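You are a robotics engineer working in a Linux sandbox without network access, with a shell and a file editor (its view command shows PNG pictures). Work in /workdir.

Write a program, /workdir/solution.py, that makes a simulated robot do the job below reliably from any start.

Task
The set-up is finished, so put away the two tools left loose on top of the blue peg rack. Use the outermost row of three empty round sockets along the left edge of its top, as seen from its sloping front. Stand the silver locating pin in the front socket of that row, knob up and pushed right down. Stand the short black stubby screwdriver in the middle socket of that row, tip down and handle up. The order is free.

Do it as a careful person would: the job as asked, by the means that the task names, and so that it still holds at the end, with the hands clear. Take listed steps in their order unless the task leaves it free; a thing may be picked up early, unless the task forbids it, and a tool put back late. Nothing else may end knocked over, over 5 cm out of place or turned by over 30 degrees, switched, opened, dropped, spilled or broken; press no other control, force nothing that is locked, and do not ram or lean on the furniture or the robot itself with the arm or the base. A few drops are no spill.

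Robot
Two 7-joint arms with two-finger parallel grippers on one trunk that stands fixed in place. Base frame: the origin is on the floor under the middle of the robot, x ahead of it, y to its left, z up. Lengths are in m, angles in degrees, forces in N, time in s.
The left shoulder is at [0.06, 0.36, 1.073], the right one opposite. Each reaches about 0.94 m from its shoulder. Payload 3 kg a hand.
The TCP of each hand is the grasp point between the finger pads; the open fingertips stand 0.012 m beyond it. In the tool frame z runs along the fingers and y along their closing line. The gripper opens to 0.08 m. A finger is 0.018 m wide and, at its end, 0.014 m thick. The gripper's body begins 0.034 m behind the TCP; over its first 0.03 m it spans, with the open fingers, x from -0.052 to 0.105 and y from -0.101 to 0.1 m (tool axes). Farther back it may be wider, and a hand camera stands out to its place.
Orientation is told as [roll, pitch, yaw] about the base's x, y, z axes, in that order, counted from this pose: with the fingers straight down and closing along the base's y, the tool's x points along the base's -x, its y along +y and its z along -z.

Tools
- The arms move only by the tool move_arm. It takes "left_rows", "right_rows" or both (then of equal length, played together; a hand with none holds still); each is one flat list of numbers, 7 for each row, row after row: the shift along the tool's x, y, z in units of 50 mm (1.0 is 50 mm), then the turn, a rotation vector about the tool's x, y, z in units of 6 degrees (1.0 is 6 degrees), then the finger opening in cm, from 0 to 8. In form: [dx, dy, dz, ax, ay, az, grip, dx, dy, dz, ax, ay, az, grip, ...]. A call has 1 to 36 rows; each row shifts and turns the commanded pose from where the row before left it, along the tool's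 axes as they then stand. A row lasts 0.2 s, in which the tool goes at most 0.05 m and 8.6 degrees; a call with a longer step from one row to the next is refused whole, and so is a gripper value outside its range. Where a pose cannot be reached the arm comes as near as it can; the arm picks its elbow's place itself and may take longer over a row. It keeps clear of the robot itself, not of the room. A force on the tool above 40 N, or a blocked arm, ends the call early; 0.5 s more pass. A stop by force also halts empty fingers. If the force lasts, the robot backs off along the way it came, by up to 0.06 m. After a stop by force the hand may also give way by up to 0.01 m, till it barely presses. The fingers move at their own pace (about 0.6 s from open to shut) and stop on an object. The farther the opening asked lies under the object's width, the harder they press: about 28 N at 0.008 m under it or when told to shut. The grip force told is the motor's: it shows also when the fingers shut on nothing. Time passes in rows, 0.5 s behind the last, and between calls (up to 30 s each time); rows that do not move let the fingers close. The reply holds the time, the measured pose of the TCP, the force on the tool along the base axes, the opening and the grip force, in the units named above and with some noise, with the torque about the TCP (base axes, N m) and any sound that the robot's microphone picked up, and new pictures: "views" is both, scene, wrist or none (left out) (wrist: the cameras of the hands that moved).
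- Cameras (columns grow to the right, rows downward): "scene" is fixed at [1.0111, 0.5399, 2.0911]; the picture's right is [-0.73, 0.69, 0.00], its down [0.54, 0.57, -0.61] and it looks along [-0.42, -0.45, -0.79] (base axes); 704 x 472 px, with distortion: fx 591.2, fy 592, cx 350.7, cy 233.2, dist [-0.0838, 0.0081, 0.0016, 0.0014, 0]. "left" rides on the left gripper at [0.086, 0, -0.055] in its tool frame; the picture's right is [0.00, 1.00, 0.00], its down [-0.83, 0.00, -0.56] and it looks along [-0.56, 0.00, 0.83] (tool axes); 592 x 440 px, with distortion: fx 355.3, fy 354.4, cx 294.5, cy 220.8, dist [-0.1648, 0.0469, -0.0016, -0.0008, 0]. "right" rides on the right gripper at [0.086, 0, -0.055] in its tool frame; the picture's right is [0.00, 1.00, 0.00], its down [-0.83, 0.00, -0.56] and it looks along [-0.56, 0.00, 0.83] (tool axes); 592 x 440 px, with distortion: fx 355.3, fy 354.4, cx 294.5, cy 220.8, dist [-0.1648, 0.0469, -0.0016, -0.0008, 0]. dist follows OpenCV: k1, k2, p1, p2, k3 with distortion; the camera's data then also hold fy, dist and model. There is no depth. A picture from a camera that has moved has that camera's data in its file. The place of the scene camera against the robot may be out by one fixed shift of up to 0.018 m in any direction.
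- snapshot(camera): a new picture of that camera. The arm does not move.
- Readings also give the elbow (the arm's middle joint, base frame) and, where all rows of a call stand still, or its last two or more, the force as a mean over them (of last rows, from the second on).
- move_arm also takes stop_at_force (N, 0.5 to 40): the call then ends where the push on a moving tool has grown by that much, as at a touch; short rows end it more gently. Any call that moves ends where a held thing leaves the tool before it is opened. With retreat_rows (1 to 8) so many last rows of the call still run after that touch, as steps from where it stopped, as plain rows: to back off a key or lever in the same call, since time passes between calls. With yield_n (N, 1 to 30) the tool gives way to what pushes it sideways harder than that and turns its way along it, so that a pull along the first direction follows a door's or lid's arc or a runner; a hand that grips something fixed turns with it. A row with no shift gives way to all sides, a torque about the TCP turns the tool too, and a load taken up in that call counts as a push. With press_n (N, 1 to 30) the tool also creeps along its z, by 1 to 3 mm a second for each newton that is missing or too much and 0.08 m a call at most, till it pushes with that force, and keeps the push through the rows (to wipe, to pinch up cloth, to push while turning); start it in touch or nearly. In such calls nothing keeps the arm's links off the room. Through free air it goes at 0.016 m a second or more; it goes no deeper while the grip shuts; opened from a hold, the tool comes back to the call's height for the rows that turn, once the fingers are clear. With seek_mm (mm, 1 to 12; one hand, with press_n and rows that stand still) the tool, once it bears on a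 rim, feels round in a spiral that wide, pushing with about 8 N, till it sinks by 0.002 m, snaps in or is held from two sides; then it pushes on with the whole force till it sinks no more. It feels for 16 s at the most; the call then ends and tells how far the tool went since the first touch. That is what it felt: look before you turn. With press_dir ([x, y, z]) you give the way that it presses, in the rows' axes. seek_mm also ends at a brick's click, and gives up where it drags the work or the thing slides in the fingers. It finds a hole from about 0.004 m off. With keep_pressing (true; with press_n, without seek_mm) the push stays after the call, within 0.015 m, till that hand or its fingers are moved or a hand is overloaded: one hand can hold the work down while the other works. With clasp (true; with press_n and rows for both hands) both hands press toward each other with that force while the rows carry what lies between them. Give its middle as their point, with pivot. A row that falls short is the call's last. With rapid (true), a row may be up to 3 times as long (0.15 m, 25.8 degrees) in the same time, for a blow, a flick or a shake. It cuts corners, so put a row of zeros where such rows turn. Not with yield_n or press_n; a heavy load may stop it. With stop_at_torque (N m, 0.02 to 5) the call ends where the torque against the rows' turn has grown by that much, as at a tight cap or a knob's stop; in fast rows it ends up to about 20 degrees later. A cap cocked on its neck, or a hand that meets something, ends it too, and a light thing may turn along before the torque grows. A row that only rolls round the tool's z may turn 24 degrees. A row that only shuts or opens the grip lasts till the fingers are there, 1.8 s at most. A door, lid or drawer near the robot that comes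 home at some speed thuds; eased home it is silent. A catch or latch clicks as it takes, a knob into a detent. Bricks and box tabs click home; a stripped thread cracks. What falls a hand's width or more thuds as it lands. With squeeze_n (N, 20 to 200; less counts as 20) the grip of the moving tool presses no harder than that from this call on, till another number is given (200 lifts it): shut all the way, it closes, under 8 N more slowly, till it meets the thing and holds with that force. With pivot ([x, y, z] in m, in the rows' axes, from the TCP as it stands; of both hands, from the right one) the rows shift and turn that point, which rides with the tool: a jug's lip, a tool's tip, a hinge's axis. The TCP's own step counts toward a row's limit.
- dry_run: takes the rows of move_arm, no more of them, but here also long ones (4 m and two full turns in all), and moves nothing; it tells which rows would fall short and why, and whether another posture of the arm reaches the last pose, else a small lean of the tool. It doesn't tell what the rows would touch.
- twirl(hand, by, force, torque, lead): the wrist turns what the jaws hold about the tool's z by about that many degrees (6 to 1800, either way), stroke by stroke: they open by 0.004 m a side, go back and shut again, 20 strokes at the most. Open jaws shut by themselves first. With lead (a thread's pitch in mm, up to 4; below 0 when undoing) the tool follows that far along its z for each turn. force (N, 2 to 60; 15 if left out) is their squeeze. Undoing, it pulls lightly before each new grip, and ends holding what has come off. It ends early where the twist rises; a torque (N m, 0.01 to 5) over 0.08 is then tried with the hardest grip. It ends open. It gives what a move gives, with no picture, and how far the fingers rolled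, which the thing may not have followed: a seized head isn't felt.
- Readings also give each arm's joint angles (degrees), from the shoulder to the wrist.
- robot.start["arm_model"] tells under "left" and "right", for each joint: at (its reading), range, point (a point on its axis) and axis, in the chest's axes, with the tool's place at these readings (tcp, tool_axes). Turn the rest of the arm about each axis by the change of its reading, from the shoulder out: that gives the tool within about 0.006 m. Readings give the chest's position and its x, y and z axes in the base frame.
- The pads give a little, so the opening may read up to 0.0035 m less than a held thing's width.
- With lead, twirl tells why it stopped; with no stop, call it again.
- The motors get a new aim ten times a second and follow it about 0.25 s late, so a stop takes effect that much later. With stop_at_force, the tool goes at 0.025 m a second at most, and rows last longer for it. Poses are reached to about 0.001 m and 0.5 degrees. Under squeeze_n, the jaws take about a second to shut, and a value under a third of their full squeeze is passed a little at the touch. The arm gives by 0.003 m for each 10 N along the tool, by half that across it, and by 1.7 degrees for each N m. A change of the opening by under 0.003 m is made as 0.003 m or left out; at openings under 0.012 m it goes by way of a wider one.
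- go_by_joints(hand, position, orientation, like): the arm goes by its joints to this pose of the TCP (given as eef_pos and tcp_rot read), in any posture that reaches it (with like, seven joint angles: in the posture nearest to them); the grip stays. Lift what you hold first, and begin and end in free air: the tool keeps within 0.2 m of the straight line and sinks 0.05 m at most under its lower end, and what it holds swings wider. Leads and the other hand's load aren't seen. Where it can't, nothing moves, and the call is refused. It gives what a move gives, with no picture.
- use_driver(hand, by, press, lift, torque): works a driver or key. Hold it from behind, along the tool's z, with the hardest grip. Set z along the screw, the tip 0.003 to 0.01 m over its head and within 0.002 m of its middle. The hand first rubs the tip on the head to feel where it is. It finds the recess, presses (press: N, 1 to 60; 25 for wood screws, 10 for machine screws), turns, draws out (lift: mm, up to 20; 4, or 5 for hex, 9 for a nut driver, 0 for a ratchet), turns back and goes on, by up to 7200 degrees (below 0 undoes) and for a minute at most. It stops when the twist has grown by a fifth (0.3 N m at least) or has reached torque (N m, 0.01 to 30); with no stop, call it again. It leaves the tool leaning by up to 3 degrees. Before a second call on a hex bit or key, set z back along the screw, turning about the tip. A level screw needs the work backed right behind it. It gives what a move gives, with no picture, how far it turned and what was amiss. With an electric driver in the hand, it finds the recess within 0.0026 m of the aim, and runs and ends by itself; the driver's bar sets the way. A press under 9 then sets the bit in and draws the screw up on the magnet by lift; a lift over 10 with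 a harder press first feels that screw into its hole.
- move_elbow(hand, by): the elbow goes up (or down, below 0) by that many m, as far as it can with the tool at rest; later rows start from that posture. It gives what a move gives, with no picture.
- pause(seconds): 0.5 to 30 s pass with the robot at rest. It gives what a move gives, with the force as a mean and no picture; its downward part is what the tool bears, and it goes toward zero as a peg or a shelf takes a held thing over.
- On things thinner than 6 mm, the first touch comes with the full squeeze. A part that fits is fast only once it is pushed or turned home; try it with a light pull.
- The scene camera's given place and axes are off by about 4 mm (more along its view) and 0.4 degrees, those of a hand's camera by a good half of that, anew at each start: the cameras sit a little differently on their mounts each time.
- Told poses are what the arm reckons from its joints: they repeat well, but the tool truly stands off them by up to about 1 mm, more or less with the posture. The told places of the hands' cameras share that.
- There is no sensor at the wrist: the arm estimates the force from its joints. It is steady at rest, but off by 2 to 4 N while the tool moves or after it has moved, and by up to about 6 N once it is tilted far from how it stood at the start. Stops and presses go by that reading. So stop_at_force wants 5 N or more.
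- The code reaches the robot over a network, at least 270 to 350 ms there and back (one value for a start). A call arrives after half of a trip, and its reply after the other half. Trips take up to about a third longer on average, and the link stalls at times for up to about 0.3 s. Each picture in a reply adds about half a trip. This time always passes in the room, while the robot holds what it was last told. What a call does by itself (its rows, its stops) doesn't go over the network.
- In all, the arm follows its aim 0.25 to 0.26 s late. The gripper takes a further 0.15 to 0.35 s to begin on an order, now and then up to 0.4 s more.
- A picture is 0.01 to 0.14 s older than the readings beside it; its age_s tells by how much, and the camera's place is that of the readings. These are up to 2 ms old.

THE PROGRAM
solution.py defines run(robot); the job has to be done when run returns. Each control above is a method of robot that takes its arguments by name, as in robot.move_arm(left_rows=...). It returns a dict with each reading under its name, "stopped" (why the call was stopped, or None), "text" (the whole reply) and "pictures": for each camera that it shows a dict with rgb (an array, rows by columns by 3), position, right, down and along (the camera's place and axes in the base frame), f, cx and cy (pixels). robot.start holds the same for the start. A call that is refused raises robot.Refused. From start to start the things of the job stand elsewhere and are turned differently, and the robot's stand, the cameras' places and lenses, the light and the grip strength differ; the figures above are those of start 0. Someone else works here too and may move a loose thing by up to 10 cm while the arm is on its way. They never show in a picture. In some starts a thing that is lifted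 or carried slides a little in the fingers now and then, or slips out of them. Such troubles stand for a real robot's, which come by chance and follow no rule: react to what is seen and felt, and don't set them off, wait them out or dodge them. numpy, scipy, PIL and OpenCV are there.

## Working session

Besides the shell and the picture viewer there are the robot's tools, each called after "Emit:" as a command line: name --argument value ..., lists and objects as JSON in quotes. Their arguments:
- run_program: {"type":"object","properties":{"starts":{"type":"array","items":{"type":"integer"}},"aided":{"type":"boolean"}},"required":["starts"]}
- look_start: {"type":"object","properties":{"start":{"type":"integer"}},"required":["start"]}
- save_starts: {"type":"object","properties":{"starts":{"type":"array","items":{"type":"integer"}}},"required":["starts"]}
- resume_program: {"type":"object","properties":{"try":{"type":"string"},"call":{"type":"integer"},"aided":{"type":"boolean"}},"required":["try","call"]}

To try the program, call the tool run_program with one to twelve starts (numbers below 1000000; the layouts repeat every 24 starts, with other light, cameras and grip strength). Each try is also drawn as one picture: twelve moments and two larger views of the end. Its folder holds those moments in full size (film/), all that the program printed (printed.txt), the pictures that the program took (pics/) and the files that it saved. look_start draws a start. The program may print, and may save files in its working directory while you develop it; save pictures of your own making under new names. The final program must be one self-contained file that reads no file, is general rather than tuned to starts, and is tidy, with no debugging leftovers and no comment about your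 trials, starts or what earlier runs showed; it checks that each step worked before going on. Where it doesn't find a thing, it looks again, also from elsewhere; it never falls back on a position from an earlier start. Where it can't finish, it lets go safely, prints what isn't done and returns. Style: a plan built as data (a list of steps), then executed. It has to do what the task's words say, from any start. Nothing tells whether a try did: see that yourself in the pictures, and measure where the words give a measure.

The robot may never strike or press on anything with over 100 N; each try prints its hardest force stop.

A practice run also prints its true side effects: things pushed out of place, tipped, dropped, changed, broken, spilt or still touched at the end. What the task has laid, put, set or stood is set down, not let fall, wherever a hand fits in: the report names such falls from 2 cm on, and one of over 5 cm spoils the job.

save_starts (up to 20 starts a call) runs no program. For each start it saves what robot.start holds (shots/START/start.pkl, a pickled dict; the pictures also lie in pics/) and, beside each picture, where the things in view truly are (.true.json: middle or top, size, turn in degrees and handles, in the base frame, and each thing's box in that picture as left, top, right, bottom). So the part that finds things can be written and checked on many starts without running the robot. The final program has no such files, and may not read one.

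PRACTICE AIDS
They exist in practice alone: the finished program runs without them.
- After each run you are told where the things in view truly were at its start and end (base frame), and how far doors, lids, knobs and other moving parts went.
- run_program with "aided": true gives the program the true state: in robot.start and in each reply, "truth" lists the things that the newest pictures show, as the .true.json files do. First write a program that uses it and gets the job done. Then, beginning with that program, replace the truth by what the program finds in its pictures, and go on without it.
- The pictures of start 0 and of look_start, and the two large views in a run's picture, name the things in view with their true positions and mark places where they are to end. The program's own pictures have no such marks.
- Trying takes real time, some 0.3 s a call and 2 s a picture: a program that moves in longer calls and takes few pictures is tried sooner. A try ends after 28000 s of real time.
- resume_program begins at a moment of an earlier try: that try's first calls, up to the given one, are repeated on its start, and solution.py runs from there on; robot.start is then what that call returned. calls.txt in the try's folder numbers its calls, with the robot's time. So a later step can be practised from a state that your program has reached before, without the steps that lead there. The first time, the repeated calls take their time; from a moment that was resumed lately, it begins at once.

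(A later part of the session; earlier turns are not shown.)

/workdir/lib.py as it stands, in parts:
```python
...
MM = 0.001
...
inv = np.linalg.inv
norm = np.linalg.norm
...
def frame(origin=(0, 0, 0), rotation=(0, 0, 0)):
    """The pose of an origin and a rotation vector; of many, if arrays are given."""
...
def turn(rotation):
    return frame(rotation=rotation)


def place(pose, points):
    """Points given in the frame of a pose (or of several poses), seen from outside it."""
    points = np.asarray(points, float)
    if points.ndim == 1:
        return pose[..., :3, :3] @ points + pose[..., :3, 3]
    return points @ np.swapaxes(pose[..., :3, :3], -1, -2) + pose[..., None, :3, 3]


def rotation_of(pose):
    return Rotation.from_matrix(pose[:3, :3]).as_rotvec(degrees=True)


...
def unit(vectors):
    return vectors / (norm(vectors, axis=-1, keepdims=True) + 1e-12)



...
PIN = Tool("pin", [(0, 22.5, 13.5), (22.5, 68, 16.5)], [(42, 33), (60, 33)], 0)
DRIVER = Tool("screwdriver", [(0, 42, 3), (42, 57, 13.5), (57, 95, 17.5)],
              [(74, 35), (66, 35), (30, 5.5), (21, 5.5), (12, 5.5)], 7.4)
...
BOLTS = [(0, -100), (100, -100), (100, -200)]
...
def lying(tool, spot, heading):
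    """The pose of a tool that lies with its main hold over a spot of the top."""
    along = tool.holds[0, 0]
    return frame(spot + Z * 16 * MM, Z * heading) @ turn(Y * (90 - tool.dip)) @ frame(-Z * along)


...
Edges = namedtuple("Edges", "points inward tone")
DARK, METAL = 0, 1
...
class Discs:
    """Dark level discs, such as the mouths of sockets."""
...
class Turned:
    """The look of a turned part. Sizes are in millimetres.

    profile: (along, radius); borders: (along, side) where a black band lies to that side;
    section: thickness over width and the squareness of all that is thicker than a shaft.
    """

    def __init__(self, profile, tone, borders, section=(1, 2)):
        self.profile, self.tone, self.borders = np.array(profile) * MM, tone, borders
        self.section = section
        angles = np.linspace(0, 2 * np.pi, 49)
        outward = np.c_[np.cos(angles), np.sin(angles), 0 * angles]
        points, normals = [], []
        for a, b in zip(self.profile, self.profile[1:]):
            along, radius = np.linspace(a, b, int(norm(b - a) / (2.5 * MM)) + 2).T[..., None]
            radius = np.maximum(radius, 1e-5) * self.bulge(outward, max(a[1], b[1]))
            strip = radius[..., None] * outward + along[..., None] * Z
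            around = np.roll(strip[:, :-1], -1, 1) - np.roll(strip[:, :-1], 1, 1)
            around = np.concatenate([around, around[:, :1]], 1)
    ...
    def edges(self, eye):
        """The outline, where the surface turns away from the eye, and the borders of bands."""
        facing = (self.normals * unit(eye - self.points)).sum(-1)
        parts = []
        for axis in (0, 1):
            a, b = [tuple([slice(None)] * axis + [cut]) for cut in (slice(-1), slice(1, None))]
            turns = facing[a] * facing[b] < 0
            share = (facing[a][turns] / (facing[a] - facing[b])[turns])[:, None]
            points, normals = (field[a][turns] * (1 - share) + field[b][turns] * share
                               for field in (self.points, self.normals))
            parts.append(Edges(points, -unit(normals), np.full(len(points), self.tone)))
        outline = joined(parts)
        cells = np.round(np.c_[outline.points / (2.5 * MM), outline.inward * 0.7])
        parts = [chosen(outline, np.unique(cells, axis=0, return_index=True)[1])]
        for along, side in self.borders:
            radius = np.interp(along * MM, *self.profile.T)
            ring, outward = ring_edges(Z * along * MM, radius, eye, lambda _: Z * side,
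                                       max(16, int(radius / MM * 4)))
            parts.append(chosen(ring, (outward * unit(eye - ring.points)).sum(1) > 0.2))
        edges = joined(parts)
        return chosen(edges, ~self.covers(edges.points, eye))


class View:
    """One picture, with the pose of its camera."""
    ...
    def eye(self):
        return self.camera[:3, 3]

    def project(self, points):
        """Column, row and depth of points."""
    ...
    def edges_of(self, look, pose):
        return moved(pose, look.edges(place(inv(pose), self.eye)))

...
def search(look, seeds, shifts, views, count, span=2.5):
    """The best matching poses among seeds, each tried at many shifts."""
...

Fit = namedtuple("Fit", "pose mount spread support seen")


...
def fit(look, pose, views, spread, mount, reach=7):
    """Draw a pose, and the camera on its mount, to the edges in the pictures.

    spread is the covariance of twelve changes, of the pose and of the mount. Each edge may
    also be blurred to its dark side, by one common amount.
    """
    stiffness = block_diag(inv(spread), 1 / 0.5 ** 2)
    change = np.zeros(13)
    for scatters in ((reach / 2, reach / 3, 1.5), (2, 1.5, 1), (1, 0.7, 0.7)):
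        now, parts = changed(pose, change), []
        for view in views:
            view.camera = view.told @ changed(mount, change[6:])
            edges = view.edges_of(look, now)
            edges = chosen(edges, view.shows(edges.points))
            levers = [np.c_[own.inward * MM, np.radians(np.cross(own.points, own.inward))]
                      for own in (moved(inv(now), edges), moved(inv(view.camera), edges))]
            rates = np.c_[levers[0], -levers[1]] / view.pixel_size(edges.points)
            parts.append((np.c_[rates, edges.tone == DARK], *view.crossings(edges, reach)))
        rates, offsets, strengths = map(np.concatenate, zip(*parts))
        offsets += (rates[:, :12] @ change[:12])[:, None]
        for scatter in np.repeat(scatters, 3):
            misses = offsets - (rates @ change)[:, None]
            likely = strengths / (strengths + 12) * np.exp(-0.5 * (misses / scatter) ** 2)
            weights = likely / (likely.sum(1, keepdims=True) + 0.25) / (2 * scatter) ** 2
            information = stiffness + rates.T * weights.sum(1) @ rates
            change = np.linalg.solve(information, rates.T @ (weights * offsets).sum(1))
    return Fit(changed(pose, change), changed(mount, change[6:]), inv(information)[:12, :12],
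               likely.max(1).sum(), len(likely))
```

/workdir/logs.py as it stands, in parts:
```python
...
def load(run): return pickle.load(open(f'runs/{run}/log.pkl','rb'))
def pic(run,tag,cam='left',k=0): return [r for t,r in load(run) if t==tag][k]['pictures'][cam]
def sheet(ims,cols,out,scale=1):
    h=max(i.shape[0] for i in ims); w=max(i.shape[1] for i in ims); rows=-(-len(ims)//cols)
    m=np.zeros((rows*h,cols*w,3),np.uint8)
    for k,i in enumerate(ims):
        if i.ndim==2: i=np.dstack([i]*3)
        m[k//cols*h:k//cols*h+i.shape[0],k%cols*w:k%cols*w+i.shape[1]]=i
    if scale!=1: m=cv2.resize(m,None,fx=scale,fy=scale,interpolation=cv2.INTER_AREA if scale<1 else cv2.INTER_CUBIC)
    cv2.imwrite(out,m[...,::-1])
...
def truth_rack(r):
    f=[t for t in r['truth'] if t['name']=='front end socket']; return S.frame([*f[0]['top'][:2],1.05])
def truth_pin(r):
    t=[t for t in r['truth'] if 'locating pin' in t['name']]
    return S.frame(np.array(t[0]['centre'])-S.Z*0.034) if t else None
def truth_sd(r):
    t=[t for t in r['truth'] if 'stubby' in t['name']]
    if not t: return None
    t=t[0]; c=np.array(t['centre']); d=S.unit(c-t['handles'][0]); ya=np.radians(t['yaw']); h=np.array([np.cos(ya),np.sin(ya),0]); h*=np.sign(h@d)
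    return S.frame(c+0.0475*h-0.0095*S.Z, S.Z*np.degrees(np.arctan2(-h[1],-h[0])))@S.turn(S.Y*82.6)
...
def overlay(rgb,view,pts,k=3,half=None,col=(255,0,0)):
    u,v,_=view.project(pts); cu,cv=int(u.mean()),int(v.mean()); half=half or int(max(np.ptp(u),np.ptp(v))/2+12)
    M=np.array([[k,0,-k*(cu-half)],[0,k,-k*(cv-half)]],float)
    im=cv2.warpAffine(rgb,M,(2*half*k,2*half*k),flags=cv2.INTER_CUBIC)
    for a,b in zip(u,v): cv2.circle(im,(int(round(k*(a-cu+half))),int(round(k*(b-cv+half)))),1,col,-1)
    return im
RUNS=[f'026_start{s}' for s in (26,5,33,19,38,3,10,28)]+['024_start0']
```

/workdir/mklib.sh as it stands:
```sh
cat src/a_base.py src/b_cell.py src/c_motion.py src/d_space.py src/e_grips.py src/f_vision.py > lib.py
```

View /workdir/m.png

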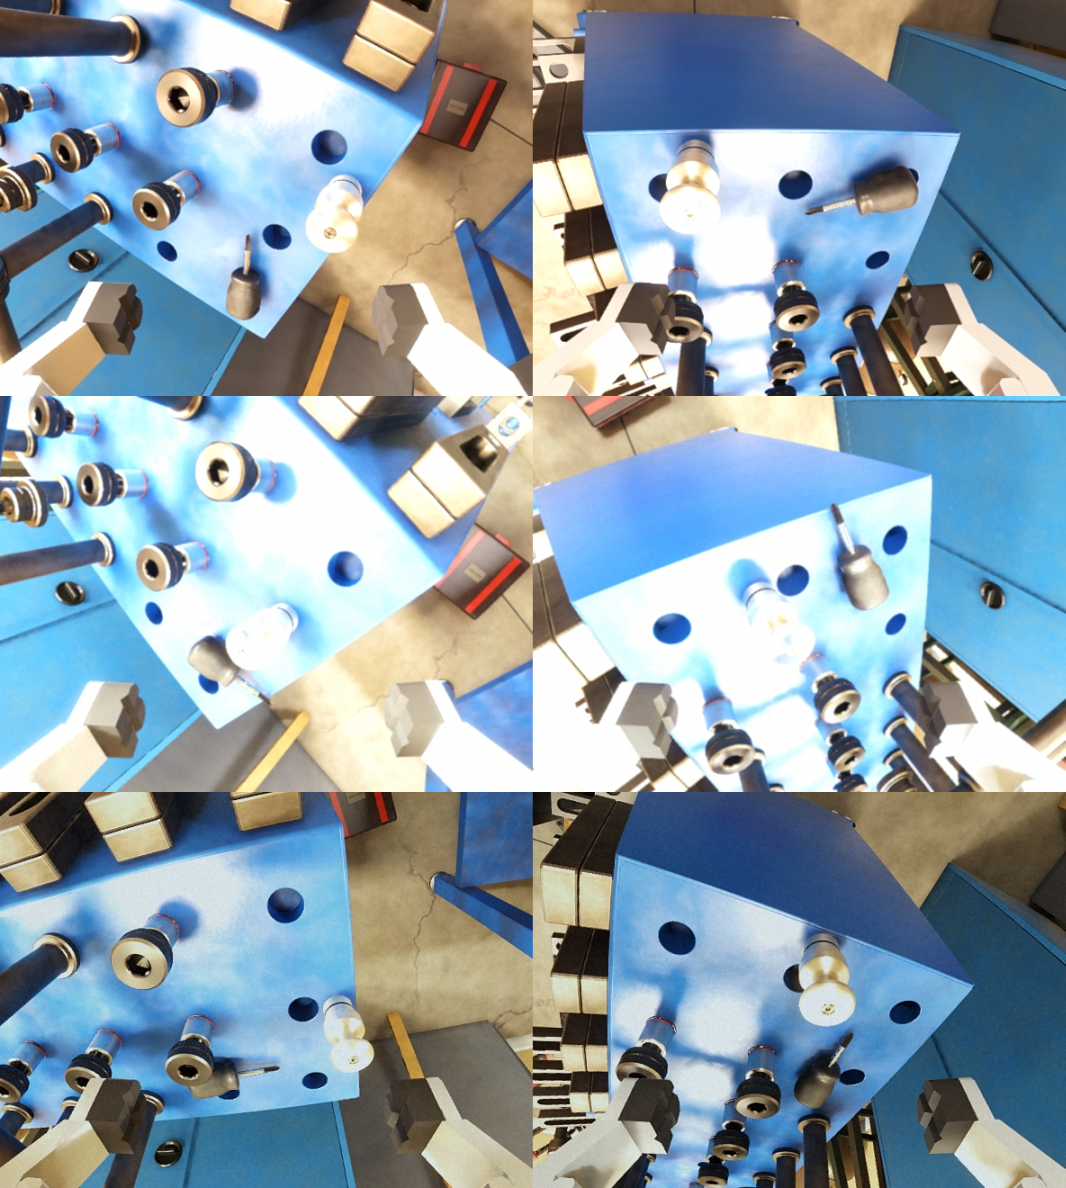

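```bash
cd /workdir; cat >> logs.py <<'E'
SOCK=S.Discs([(c,14.3*S.MM) for c in S.SOCKETS])
def calib(L):
    rack=truth_rack(L[0][1])
    views=[S.View(r['pictures']['left']) for t,r in L if t in('start','survey0','survey1','pin_pre','sd_pre','sd_high','pin_away','relay_pre','relay_away')]
    spread=np.diag(np.array([.5,.5,.5,.01,.01,.1,2,2,2,.25,.25,.25])**2)
    f=S.fit(SOCK,rack,views,spread,np.eye(4)); return f.pose,f.mount
def view_of(r,mount=None,cam='left'):
    v=S.View(r['pictures'][cam])
    if mount is not None: v.camera=v.told@mount
    return v
def square(im,n=360): return cv2.resize(im,(n,n),interpolation=cv2.INTER_AREA)
E
cat > t.py <<'E'
from logs import *
np.set_printoptions(precision=2,suppress=True,linewidth=160)
PINL=S.Turned([(0,0),(0,12.5),(1,13.5),(22.5,13.5),(22.5,16.5),(37.5,16.5),(41,10),(46,7.5),(52,7.5),(56,12),(59,16),(62,16.5),(66,15),(68,10),(68,0)],S.METAL,[(10.4,1),(12.7,-1)])
DRV=S.Turned([(0,0),(3,1.5),(8,2.75),(42,2.75),(42,11),(45,13),(57,13),(62,17),(70,18),(88,18),(93,15),(95,10),(95,0)],S.DARK,[],(0.92,2.6))
ims=[]
for run,tags in (('026_start38',['pin_pre','pin_at','relay_pre','sd_pre']),('026_start28',['pin_pre','pin_at','relay_pre','sd_pre']),('024_start0',['pin_pre','pin_at','relay_pre','sd_pre'])):
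    L=load(run); rack,mount=calib(L)
    for t,r in L:
        if t in tags:
            v=view_of(r,mount); look,pose=(PINL,truth_pin(r)) if 'pin' in t else (DRV,truth_sd(r))
            f=S.fit(look,pose,[v],np.diag(np.array([1,1,1,.3,.3,.3]+[.01]*6)**2),mount)
            print(run,t,(S.inv(pose)@f.pose)[:3,3]*1000,round(f.support),f.seen)
            ims.append(square(overlay(r['pictures']['left']['rgb'],v,v.edges_of(look,f.pose).points,k=4),400))
sheet(ims,4,'m.png')
E
python3 t.py
```

```text
026_start38 pin_pre [-0.17  0.64  1.47] 62 143
026_start38 pin_at [-0.59 -0.49  0.21] 49 150
026_start38 relay_pre [ 0.47  0.64 -0.2 ] 38 132
026_start38 sd_pre [-0.36  0.8   0.09] 27 113
026_start28 pin_pre [ 0.43 -0.96  1.66] 63 144
026_start28 pin_at [-0.38 -1.96  0.27] 48 145
026_start28 relay_pre [0.44 1.13 0.1 ] 28 130
026_start28 sd_pre [-0.22  0.28 -1.18] 29 112
024_start0 pin_pre [0.22 0.28 1.73] 64 183
024_start0 pin_at [ 0.6  -0.52  0.51] 58 180
024_start0 relay_pre [ 1.11  0.63 -0.67] 25 131
024_start0 sd_pre [ 0.21  0.63 -0.93] 23 116
```

View /workdir/m.png

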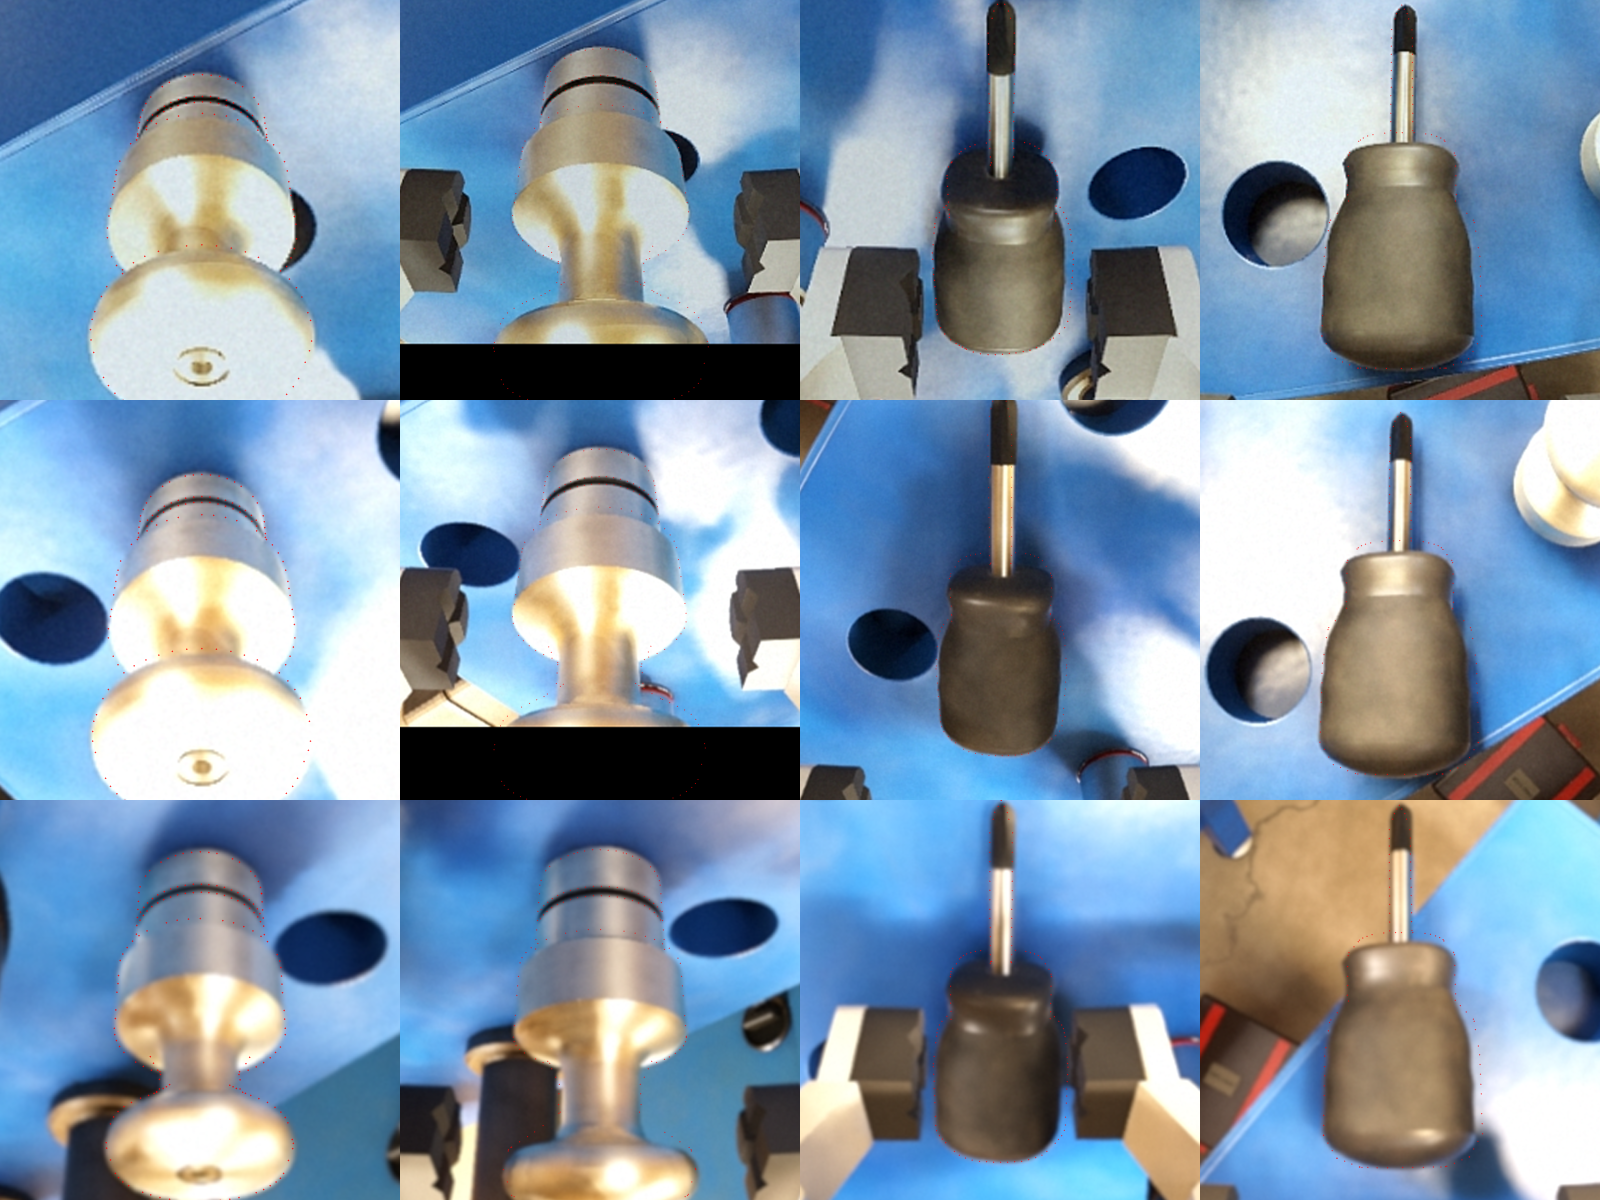

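```bash
cd /workdir; cat > t.py <<'E'
from logs import *
def rect(r,v,pose,k=9,z0=-6,z1=100,h=21):
    eye=S.place(S.inv(pose),v.eye); side=S.unit(np.cross(S.Z,eye))
    zz,ss=np.meshgrid(np.arange(z0,z1,1/k),np.arange(-h,h,1/k))
    # tangent point of a cylinder of radius |s|
    d=np.hypot(*eye[:2]); toward=S.unit(eye*[1,1,0]); s=ss*S.MM
    P=zz[...,None]*S.MM*S.Z+(s*np.sqrt(1-(s/d)**2))[...,None]*side+(s*s/d)[...,None]*toward
    u,w,_=v.project(S.place(pose,P.reshape(-1,3)))
    im=cv2.remap(r['pictures']['left']['rgb'],np.float32(u).reshape(zz.shape),np.float32(w).reshape(zz.shape),cv2.INTER_CUBIC)
    for z in range(0,z1,10): im[::4,int((z-z0)*k)]=(255,0,0)
    for q in range(-20,21,5): im[int((q+h)*k),::4]=(255,0,0)
    print(np.round(eye*1000))
    return im
if __name__=='__main__':
  ims=[]
  for run in ('026_start38','026_start28','024_start0'):
    L=load(run); rack,mount=calib(L)
    for t,r in L:
        if t in ('sd_pre','sd_at'):
            ims.append(rect(r,view_of(r,mount),truth_sd(r),k=7.5))
  sheet(ims,2,'m.png')
E
python3 t.py; python3 -c "
from logs import *
sheet([pic('026_start38',t)['rgb'] for t in ('sd_held','sd_over','sd_down')]+[pic('026_start28',t)['rgb'] for t in ('sd_held','sd_over','sd_down')],3,'z.png',0.8)"
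```

```text
[-134.   -0.   96.]
[-99.   0.  57.]
[-134.    2.   92.]
[-101.    0.   54.]
[-138.   -1.   97.]
[-104.    0.   61.]
```

View /workdir/m.png

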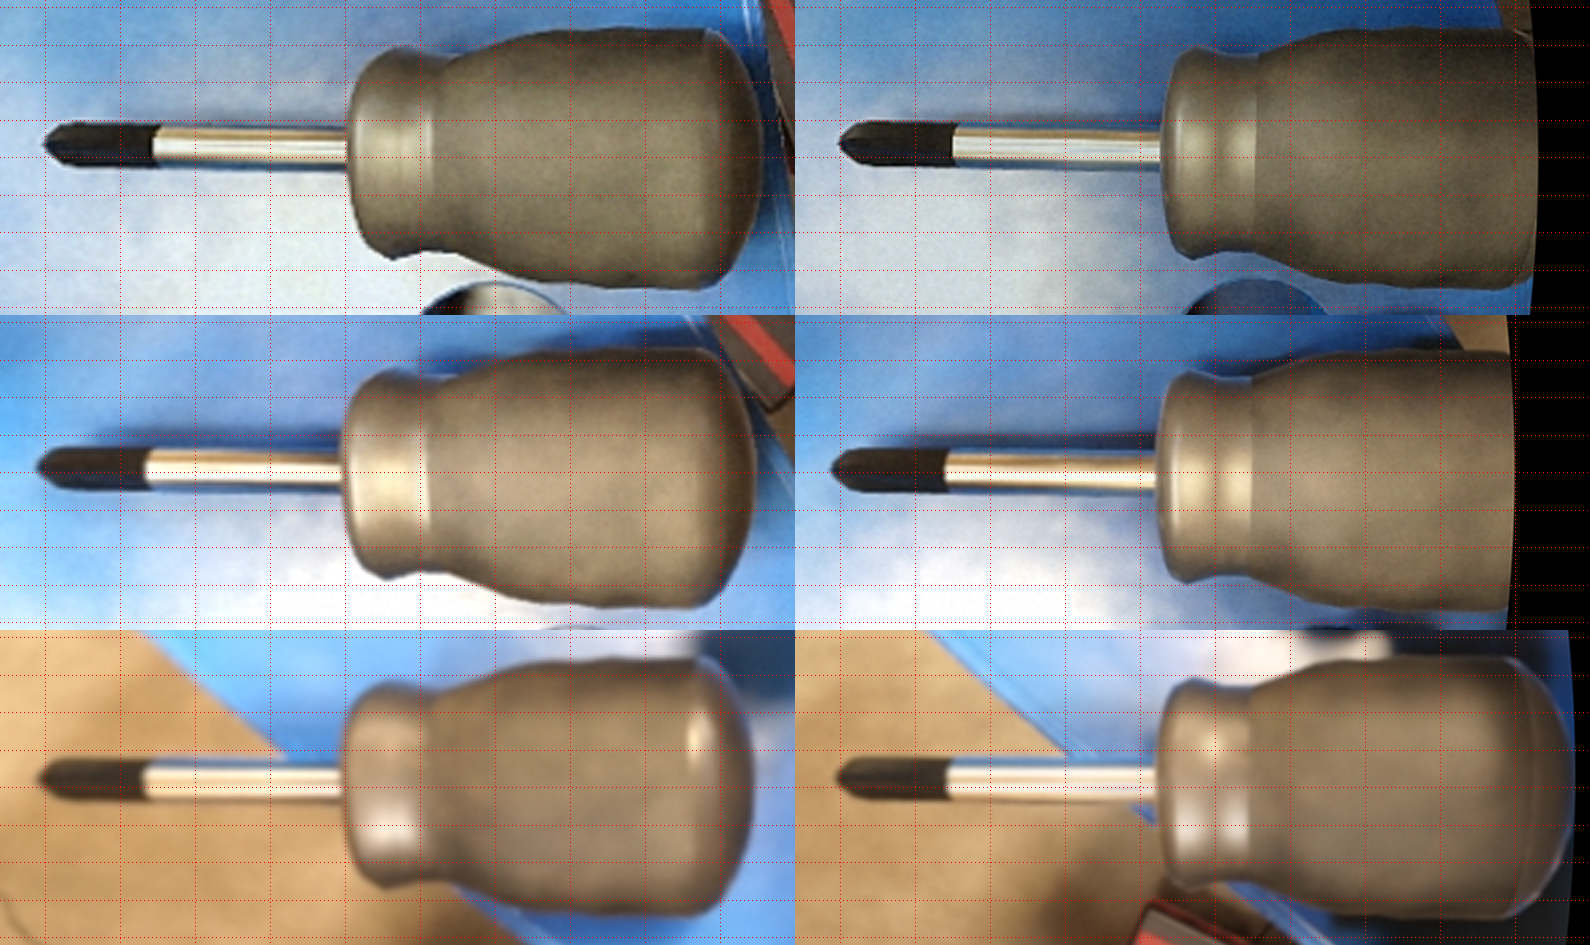

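View /workdir/z.png

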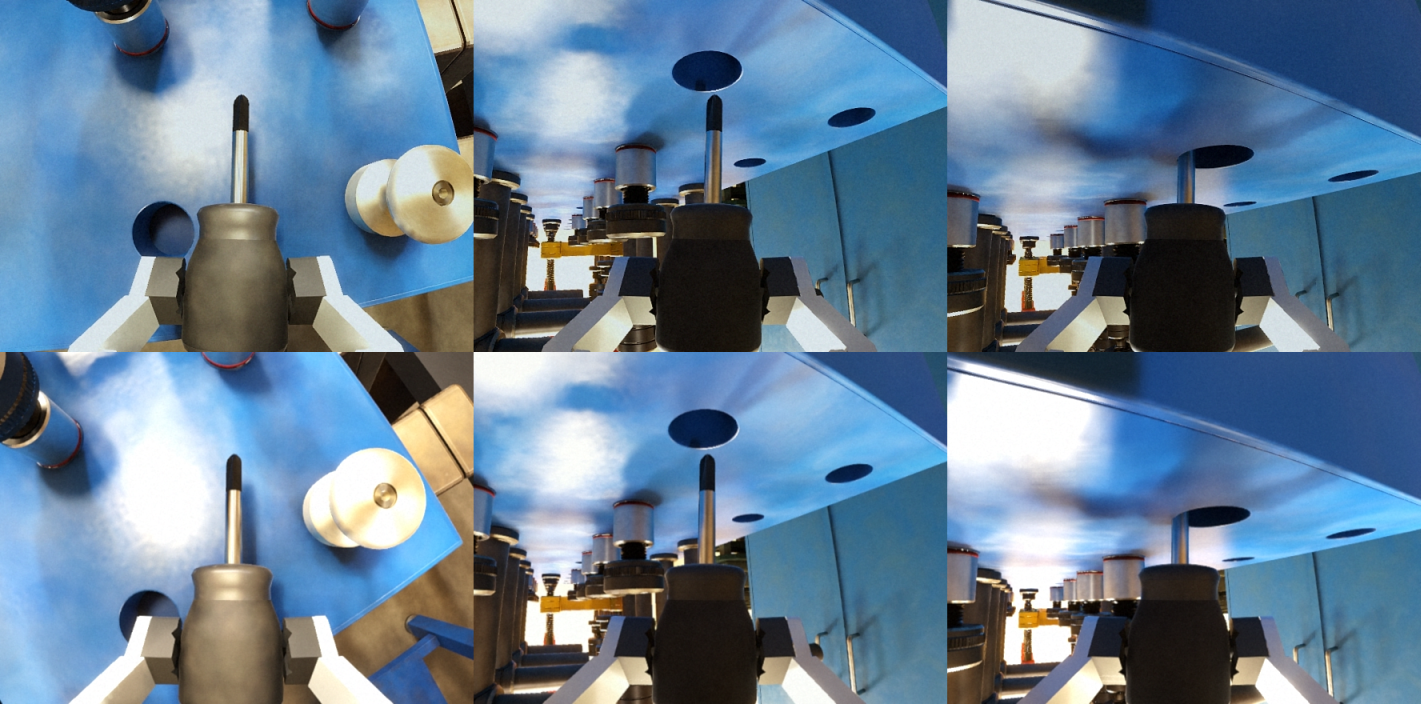

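```bash
cd /workdir; cp t.py rect.py
cat > t.py <<'E'
from rect import *
ims=[]
for run in ('026_start38','026_start26','024_start0'):
    L=load(run); rack,mount=calib(L)
    for t,r in L:
        if t in ('pin_pre','pin_at'):
            ims.append(rect(r,view_of(r,mount),truth_pin(r),k=7,z0=-16,z1=85))
sheet(ims,2,'m.png')
E
python3 t.py
```

```text
[ 41.  73. 144.]
[42. 73. 95.]
[ 45.  72. 148.]
[46. 73. 97.]
[-73.  96. 124.]
[-61.  79.  79.]
```

View /workdir/m.png

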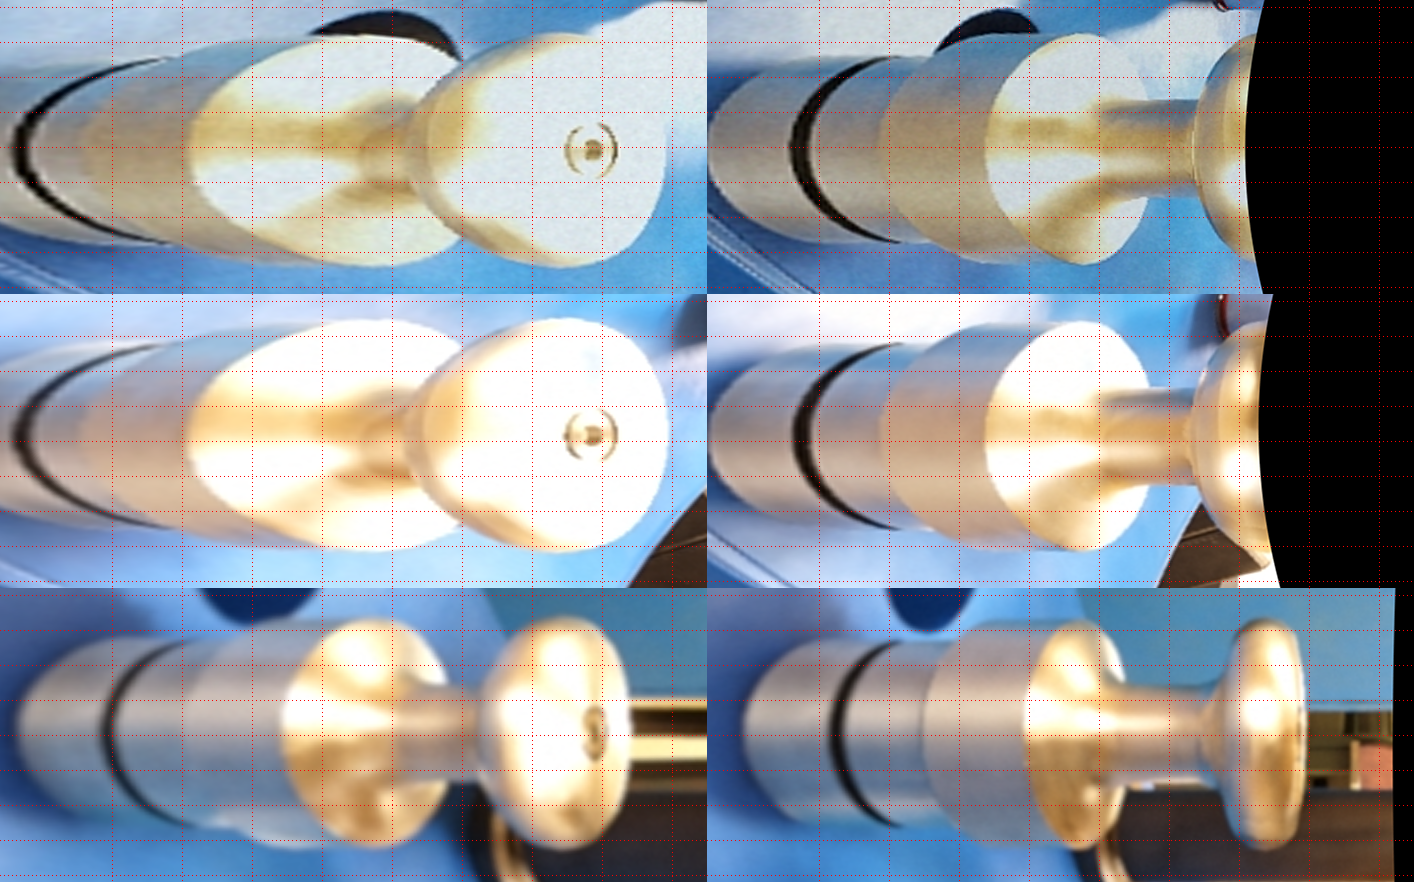

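```bash
cd /workdir; cat > t.py <<'E'
from logs import *
import time,sys
np.set_printoptions(precision=2,suppress=True,linewidth=160)
def pin(p): return S.Turned([(0,0),(0,p[0]),(2,p[1]),(p[2],p[1]),(p[2],p[3]),(p[4],p[3]),(p[5],p[6]+2),(p[5]+3,p[6]),(p[7],p[6]),(p[8],p[9]),(p[10],16.4),(p[11],p[12]),(68,p[13]),(68,0)],S.METAL,[(p[14],1),(p[15],-1)])
p0=[12.5,13.3,23.5,16.3,37.5,40,7,56,60,14,63.5,66.3,15,8,11.8,13.7]
def drv(p): return S.Turned([(0,0),(1,p[0]),(p[1],p[2]),(p[3],p[2]),(p[3],p[4]),(p[5],p[6]),(p[7],p[8]),(52.5,p[9]),(61,p[10]),(69,p[11]),(p[12],p[13]),(92,p[14]),(p[15],7),(p[15],0)],S.DARK,[(p[16],-1)],(p[17]/10,p[18]))
d0=[1.2,4.5,2.9,41,7,42.5,12,46.5,14,13.2,16,17.2,87,17.4,14.5,95,14.7,9.2,2.6]
which=sys.argv[1]
make,p,tags,tr=(pin,p0,('pin_pre','pin_at','survey1'),truth_pin) if which=='pin' else (drv,d0,('sd_pre','sd_at','relay_pre','survey0','survey1'),truth_sd)
data=[]
for run in RUNS:
    L=load(run); rack,mount=calib(L)
    vs=[(view_of(r,mount),tr(r)) for t,r in L if t in tags and tr(r) is not None and not (run.startswith('024') and 'survey' in t)]
    groups={}
    for v,pose in vs: groups.setdefault(tuple(pose[:3,3].round(3)),(pose,[]))[1].append(v)
    data+=[(pose,views,mount) for pose,views in groups.values()]
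sp=np.diag(np.array(([.6,.6,.3,.01,.01,.01] if which=='pin' else [.6,.8,.6,1,.6,.01])+[.3]*3+[.05]*3)**2)
def score(p):
    look=make(p); fs=[S.fit(look,pose,views,sp,mount,reach=4) for pose,views,mount in data]
    return sum(f.support for f in fs)/sum(f.seen for f in fs),fs
p=np.array(p,float); t=time.time(); best,_=score(p); print(best,time.time()-t,len(data))
for step in (0.8,0.4,0.4,0.2):
    for i in range(len(p)):
        for s in (step,-step):
            q=p.copy(); q[i]+=s; v,_=score(q)
            if v>best+0.001: best,p=v,q; break
    print(step,round(best,3),p,flush=True)
    if time.time()-t>400: break
for (pose,_,_),f in zip(data,score(p)[1]): print((S.inv(pose)@f.pose)[:3,3]*1000,S.rotation_of(S.inv(pose)@f.pose),round(f.support/f.seen,2))
E
export OMP_NUM_THREADS=1 OPENBLAS_NUM_THREADS=1; python3 t.py pin > f1.txt & python3 t.py drv > f2.txt; wait; cat f1.txt f2.txt
```

```text
0.3701547005373496 0.14805984497070312 9
0.8 0.414 [11.7 13.3 24.3 16.3 37.5 40.8  7.  56.8 60.  14.  62.7 67.1 15.8  8.  11.8 13.7]
0.4 0.431 [12.1 13.3 24.7 16.3 37.9 41.2  7.  56.8 60.  14.  62.3 67.1 15.8  8.  11.8 13.7]
0.4 0.449 [12.1 13.3 25.1 16.3 37.9 41.6  7.  56.8 60.  14.  62.3 67.1 15.8  8.  11.8 13.7]
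0.2 0.453 [12.1 13.3 25.3 16.3 37.9 41.6  7.  56.8 60.  14.  62.3 66.9 15.8  8.  11.8 13.7]
[ 0.61 -0.14  0.17] [ 0. -0. -0.] 0.44
[-0.37  1.01  0.35] [-0.  0. -0.] 0.36
[ 0.36 -0.22  0.34] [ 0. -0.  0.] 0.53
[0.84 0.24 0.38] [ 0. -0. -0.] 0.41
[-0.14  0.38  0.25] [0. 0. 0.] 0.47
[-0.21  0.72  0.18] [-0.  0. -0.] 0.52
[-0.23  0.57  0.33] [-0.  0. -0.] 0.55
[ 0.19 -0.94  0.26] [ 0.  0. -0.] 0.39
[-0.22  0.57  0.24] [ 0. -0. -0.] 0.38
0.36414930137033197 0.11394309997558594 12
0.8 0.412 [ 2.   4.5  2.9 41.   6.2 43.3 12.  45.7 14.  12.4 16.  17.2 87.  17.4 13.7 94.2 15.5  9.2  2.6]
0.4 0.421 [ 2.   4.5  3.3 41.   5.8 43.3 12.4 45.7 14.  12.8 16.  17.2 86.6 17.4 13.7 94.2 15.5  9.2  2.6]
0.4 0.427 [ 2.4  4.5  3.3 41.   5.8 43.3 12.4 45.7 14.  12.8 16.  17.2 86.6 17.4 13.7 94.2 15.5  9.2  2.6]
0.2 0.428 [ 2.4  4.5  3.3 41.   5.8 43.3 12.4 45.7 14.  12.8 16.  17.2 86.6 17.4 13.7 94.  15.5  9.2  2.6]
[-0.3   0.09  1.57] [ 0.6  -0.35  0.  ] 0.44
[-0.32  1.11 -0.  ] [ 0.87 -0.27  0.  ] 0.39
[-0.26  0.27 -0.5 ] [0.54 0.17 0.  ] 0.46
[-0.42  1.11  0.1 ] [ 0.49 -0.1   0.  ] 0.46
[-0.48  0.83  0.04] [ 0.63 -0.1   0.  ] 0.39
[-0.22  1.76  0.87] [1.5  0.64 0.  ] 0.47
[0.1  0.49 1.1 ] [1.03 0.04 0.  ] 0.5
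[-0.19  1.03  0.81] [ 0.92 -0.04  0.  ] 0.5
[-0.18  1.97  1.36] [0.72 0.05 0.  ] 0.41
[-0.27  0.48  0.13] [1.07 0.54 0.  ] 0.39
[-0.01  1.01  0.25] [ 0.75 -0.09  0.  ] 0.38
[0.01 1.03 0.23] [0.85 0.32 0.  ] 0.34
```

```bash
cd /workdir; python3 - <<'E'
import re
s=open('src/f_vision.py').read()
s=s.replace('''    profile: (along, radius); borders: (along, side) where a black band lies to that side;
    section: thickness over width and the squareness of all that is thicker than a shaft.
    """

    def __init__(self, profile, tone, borders, section=(1, 2)):
        self.profile, self.tone, self.borders = np.array(profile) * MM, tone, borders
        self.section = section
''','''    profile: (along, radius); metal: the stretch that is bare; borders: (along, side) where
    black lies to that side; section: thickness over width, and squareness, of a handle.
    """

    def __init__(self, profile, metal, borders, section=(1, 2)):
        self.profile, self.metal = np.array(profile) * MM, np.array(metal) * MM
        self.borders, self.section = borders, section
''')
s=s.replace('''            parts.append(Edges(points, -unit(normals), np.full(len(points), self.tone)))
''','''            bare = (points[:, 2] > self.metal[0]) & (points[:, 2] < self.metal[1])
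            parts.append(Edges(points, -unit(normals), np.where(bare, METAL, DARK)))
''')
s=s.replace('''Fit = namedtuple("Fit", "pose mount spread support seen")
''','''Fit = namedtuple("Fit", "pose mount spread score seen")
''')
s=s.replace("likely.max(1).sum(), len(likely))","likely.max(1).sum() / (len(likely) + 20), len(likely))")
open('src/f_vision.py','w').write(s)
E
cat > src/g_sight.py <<'E'


# ------------------------------------------------------------------- sight

MOUTHS = [(centre, 14.3 * MM) for centre in SOCKETS]
BOLT_HEADS = [(np.array([x, y, 57]) * MM, 18.5 * MM) for x, y in BOLTS]
LOOKS = {
    PIN: Turned([(0, 0), (0, 12.1), (2, 13.3), (24, 13.3), (25.3, 16.3), (38, 16.3), (41.6, 9),
                 (44.6, 7), (56.8, 7), (60, 14), (62.5, 16.4), (66.8, 15.6), (68, 8), (68, 0)],
                (-1, 69), [(11.8, 1), (13.7, -1)]),
    DRIVER: Turned([(0, 0), (1, 1.2), (4.5, 2.95), (41, 2.95), (41, 6), (43.3, 12.4), (45.7, 14),
                    (52.5, 12.9), (61, 16), (69, 17.2), (86.6, 17.4), (92, 13.7), (94.3, 7), (95, 0)],
                   (15, 40.5), [(15.2, -1)], (0.92, 2.6))}

Rest = namedtuple("Rest", "seeds shifts slack")     # ways to rest; slack: millimetres, degrees


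def grid(half, step):
    ticks = np.arange(-half, half + step / 2, step) * MM
    return np.array(list(product(ticks, ticks, [0])))


def spread_of(slack, mount=(0.2, 0.05)):
    return np.diag(np.r_[slack, np.repeat(mount, 3)] ** 2)


def rests_of(tool):
    """The ways in which a tool may stand or lie on the rack, the usual one first."""
    tiles = np.array(list(product(np.arange(-0.02, 0.25, 0.06), np.arange(-0.14, 0.05, 0.06), [0])))
    headings = range(0, 360, 15)
    flat = Rest([lying(tool, tile, heading) for tile in tiles for heading in headings],
                grid(30, 3), (0.7, 5, 5, 8, 1.5, 0.01))
    if tool is PIN:
        return [Rest(frame(tiles), grid(30, 2), (4, 4, 0.5, 0.3, 0.3, 0.01)),
                Rest([frame(socket - Z * depth * MM) for socket in SOCKETS for depth in range(4, 25, 2)],
                     grid(0, 1), (1, 1, 3, 3, 3, 0.01)), flat]
    return [flat, Rest([frame(socket - Z * depth * MM, Z * heading) @ turn(Y * tilt)
                        for socket in SOCKETS for heading in headings
                        for tilt, depth in ((3, 26), (42, 24), (50, 17), (60, 9), (68, 3))],
                       grid(13.5, 3), (4, 4, 4, 6, 6, 0.01))]
E
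sed -i 's#src/f_vision.py > lib.py#src/f_vision.py src/g_sight.py > lib.py#' mklib.sh; sh mklib.sh
cat > t.py <<'E'
from logs import *
import time,json
np.set_printoptions(precision=1,suppress=True,linewidth=160)
look=S.Discs(S.MOUTHS+S.BOLT_HEADS)
for n in range(40):
    st=pickle.load(open(f'shots/{n}/start.pkl','rb')); th=json.load(open(f'shots/{n}/pics/000_scene.true.json'))['things']
    f=[t for t in th if t['name']=='front end socket']; m=[t for t in th if t['name']=='centre end socket']
    o=np.array(f[0]['top']) if f else np.array(m[0]['top'])-[0.1,0,0]; o[2]=1.05
    out=[];t=time.time()
    for cam,step,span in (('scene',3,2),('left',3,3)):
        v=S.View(st['pictures'][cam])
        seeds=[S.frame((x,y,1.05)) for x in np.arange(.5,.81,.06) for y in np.arange(-.05,.32,.06)]
        r=S.search(look,seeds,S.grid(30,step),[v],8,span)
        second=next((s for s,p in r if S.norm(p-r[0][1])>0.03),0)
        out+=[round(r[0][0],2),round(second,2),(r[0][1][:2,3]-o[:2])*1000]
    print(n,*out,round(time.time()-t,1))
E
python3 t.py
```

```text
0 0.61 0.49 [13. -8.] 0.55 0.4 [-2. -2.] 0.2
1 0.53 0.33 [-13.  -0.] 0.5 0.33 [ 2. -3.] 0.2
2 0.62 0.41 [ -9. -16.] 0.44 0.43 [ 9. -1.] 0.2
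3 0.57 0.39 [-27.  22.] 0.44 0.38 [ 3. -2.] 0.2
4 0.56 0.43 [  7. -10.] 0.46 0.42 [-2.  2.] 0.2
5 0.58 0.37 [-18.  21.] 0.27 0.24 [-30.  21.] 0.2
6 0.62 0.35 [-2.  2.] 0.51 0.38 [ 4. -4.] 0.2
7 0.55 0.46 [-4.  0.] 0.6 0.42 [11. -3.] 0.2
8 0.56 0.33 [-2.  4.] 0.51 0.34 [ 7. -8.] 0.2
9 0.56 0.44 [2. 1.] 0.52 0.35 [ 2. -2.] 0.2
10 0.65 0.42 [-4. 13.] 0.42 0.33 [ 2. -5.] 0.2
11 0.54 0.4 [-7. -8.] 0.69 0.44 [-1. -5.] 0.2
12 0.57 0.46 [ 1. -1.] 0.42 0.37 [ 1. -1.] 0.2
13 0.61 0.39 [-1. -5.] 0.37 0.35 [  8. -11.] 0.2
14 0.65 0.43 [-14.  -2.] 0.63 0.44 [ 4. -5.] 0.2
15 0.55 0.31 [-7. 13.] 0.35 0.31 [ 2. -5.] 0.2
16 0.63 0.46 [1. 5.] 0.39 0.33 [-2.  2.] 0.2
17 0.57 0.4 [-19. -10.] 0.46 0.35 [ 2. -1.] 0.2
18 0.55 0.46 [3. 2.] 0.59 0.42 [ 6. -1.] 0.2
19 0.58 0.33 [-4.  9.] 0.39 0.37 [2. 0.] 0.2
20 0.54 0.47 [-3. -4.] 0.35 0.28 [-6.  2.] 0.2
21 0.56 0.49 [ 2. -4.] 0.48 0.47 [ 5. -4.] 0.2
22 0.58 0.47 [-13.   1.] 0.41 0.31 [ 2. -2.] 0.2
23 0.58 0.34 [ 9. -5.] 0.4 0.4 [ 0. -2.] 0.2
24 0.6 0.34 [-11.   7.] 0.6 0.45 [ 4. -2.] 0.2
25 0.62 0.37 [-7.  3.] 0.5 0.42 [ 2. -3.] 0.2
26 0.55 0.4 [0. 5.] 0.51 0.36 [ 3. -4.] 0.2
27 0.65 0.4 [-21.  -5.] 0.49 0.37 [ 3. -5.] 0.2
28 0.6 0.35 [-14.   5.] 0.64 0.43 [ 7. -7.] 0.2
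29 0.63 0.36 [ 0. -3.] 0.41 0.27 [ 3. -3.] 0.2
30 0.62 0.36 [ -5. -13.] 0.4 0.31 [ 1. -4.] 0.2
31 0.64 0.51 [-1. -6.] 0.37 0.23 [-1.  0.] 0.2
32 0.56 0.32 [-14.   7.] 0.33 0.3 [-2.  4.] 0.2
33 0.53 0.43 [-16. -14.] 0.43 0.43 [ 8. -8.] 0.2
34 0.45 0.3 [-7.  1.] 0.46 0.39 [-1. -5.] 0.2
35 0.53 0.45 [-1. -2.] 0.49 0.36 [-1. -2.] 0.2
36 0.57 0.41 [1. 8.] 0.63 0.45 [ 4. -4.] 0.2
37 0.52 0.33 [-13.   7.] 0.34 0.25 [-4.  4.] 0.2
38 0.64 0.4 [-5.  1.] 0.56 0.4 [-2. -2.] 0.2
39 0.61 0.39 [-1.  4.] 0.48 0.26 [-1.  4.] 0.2
```

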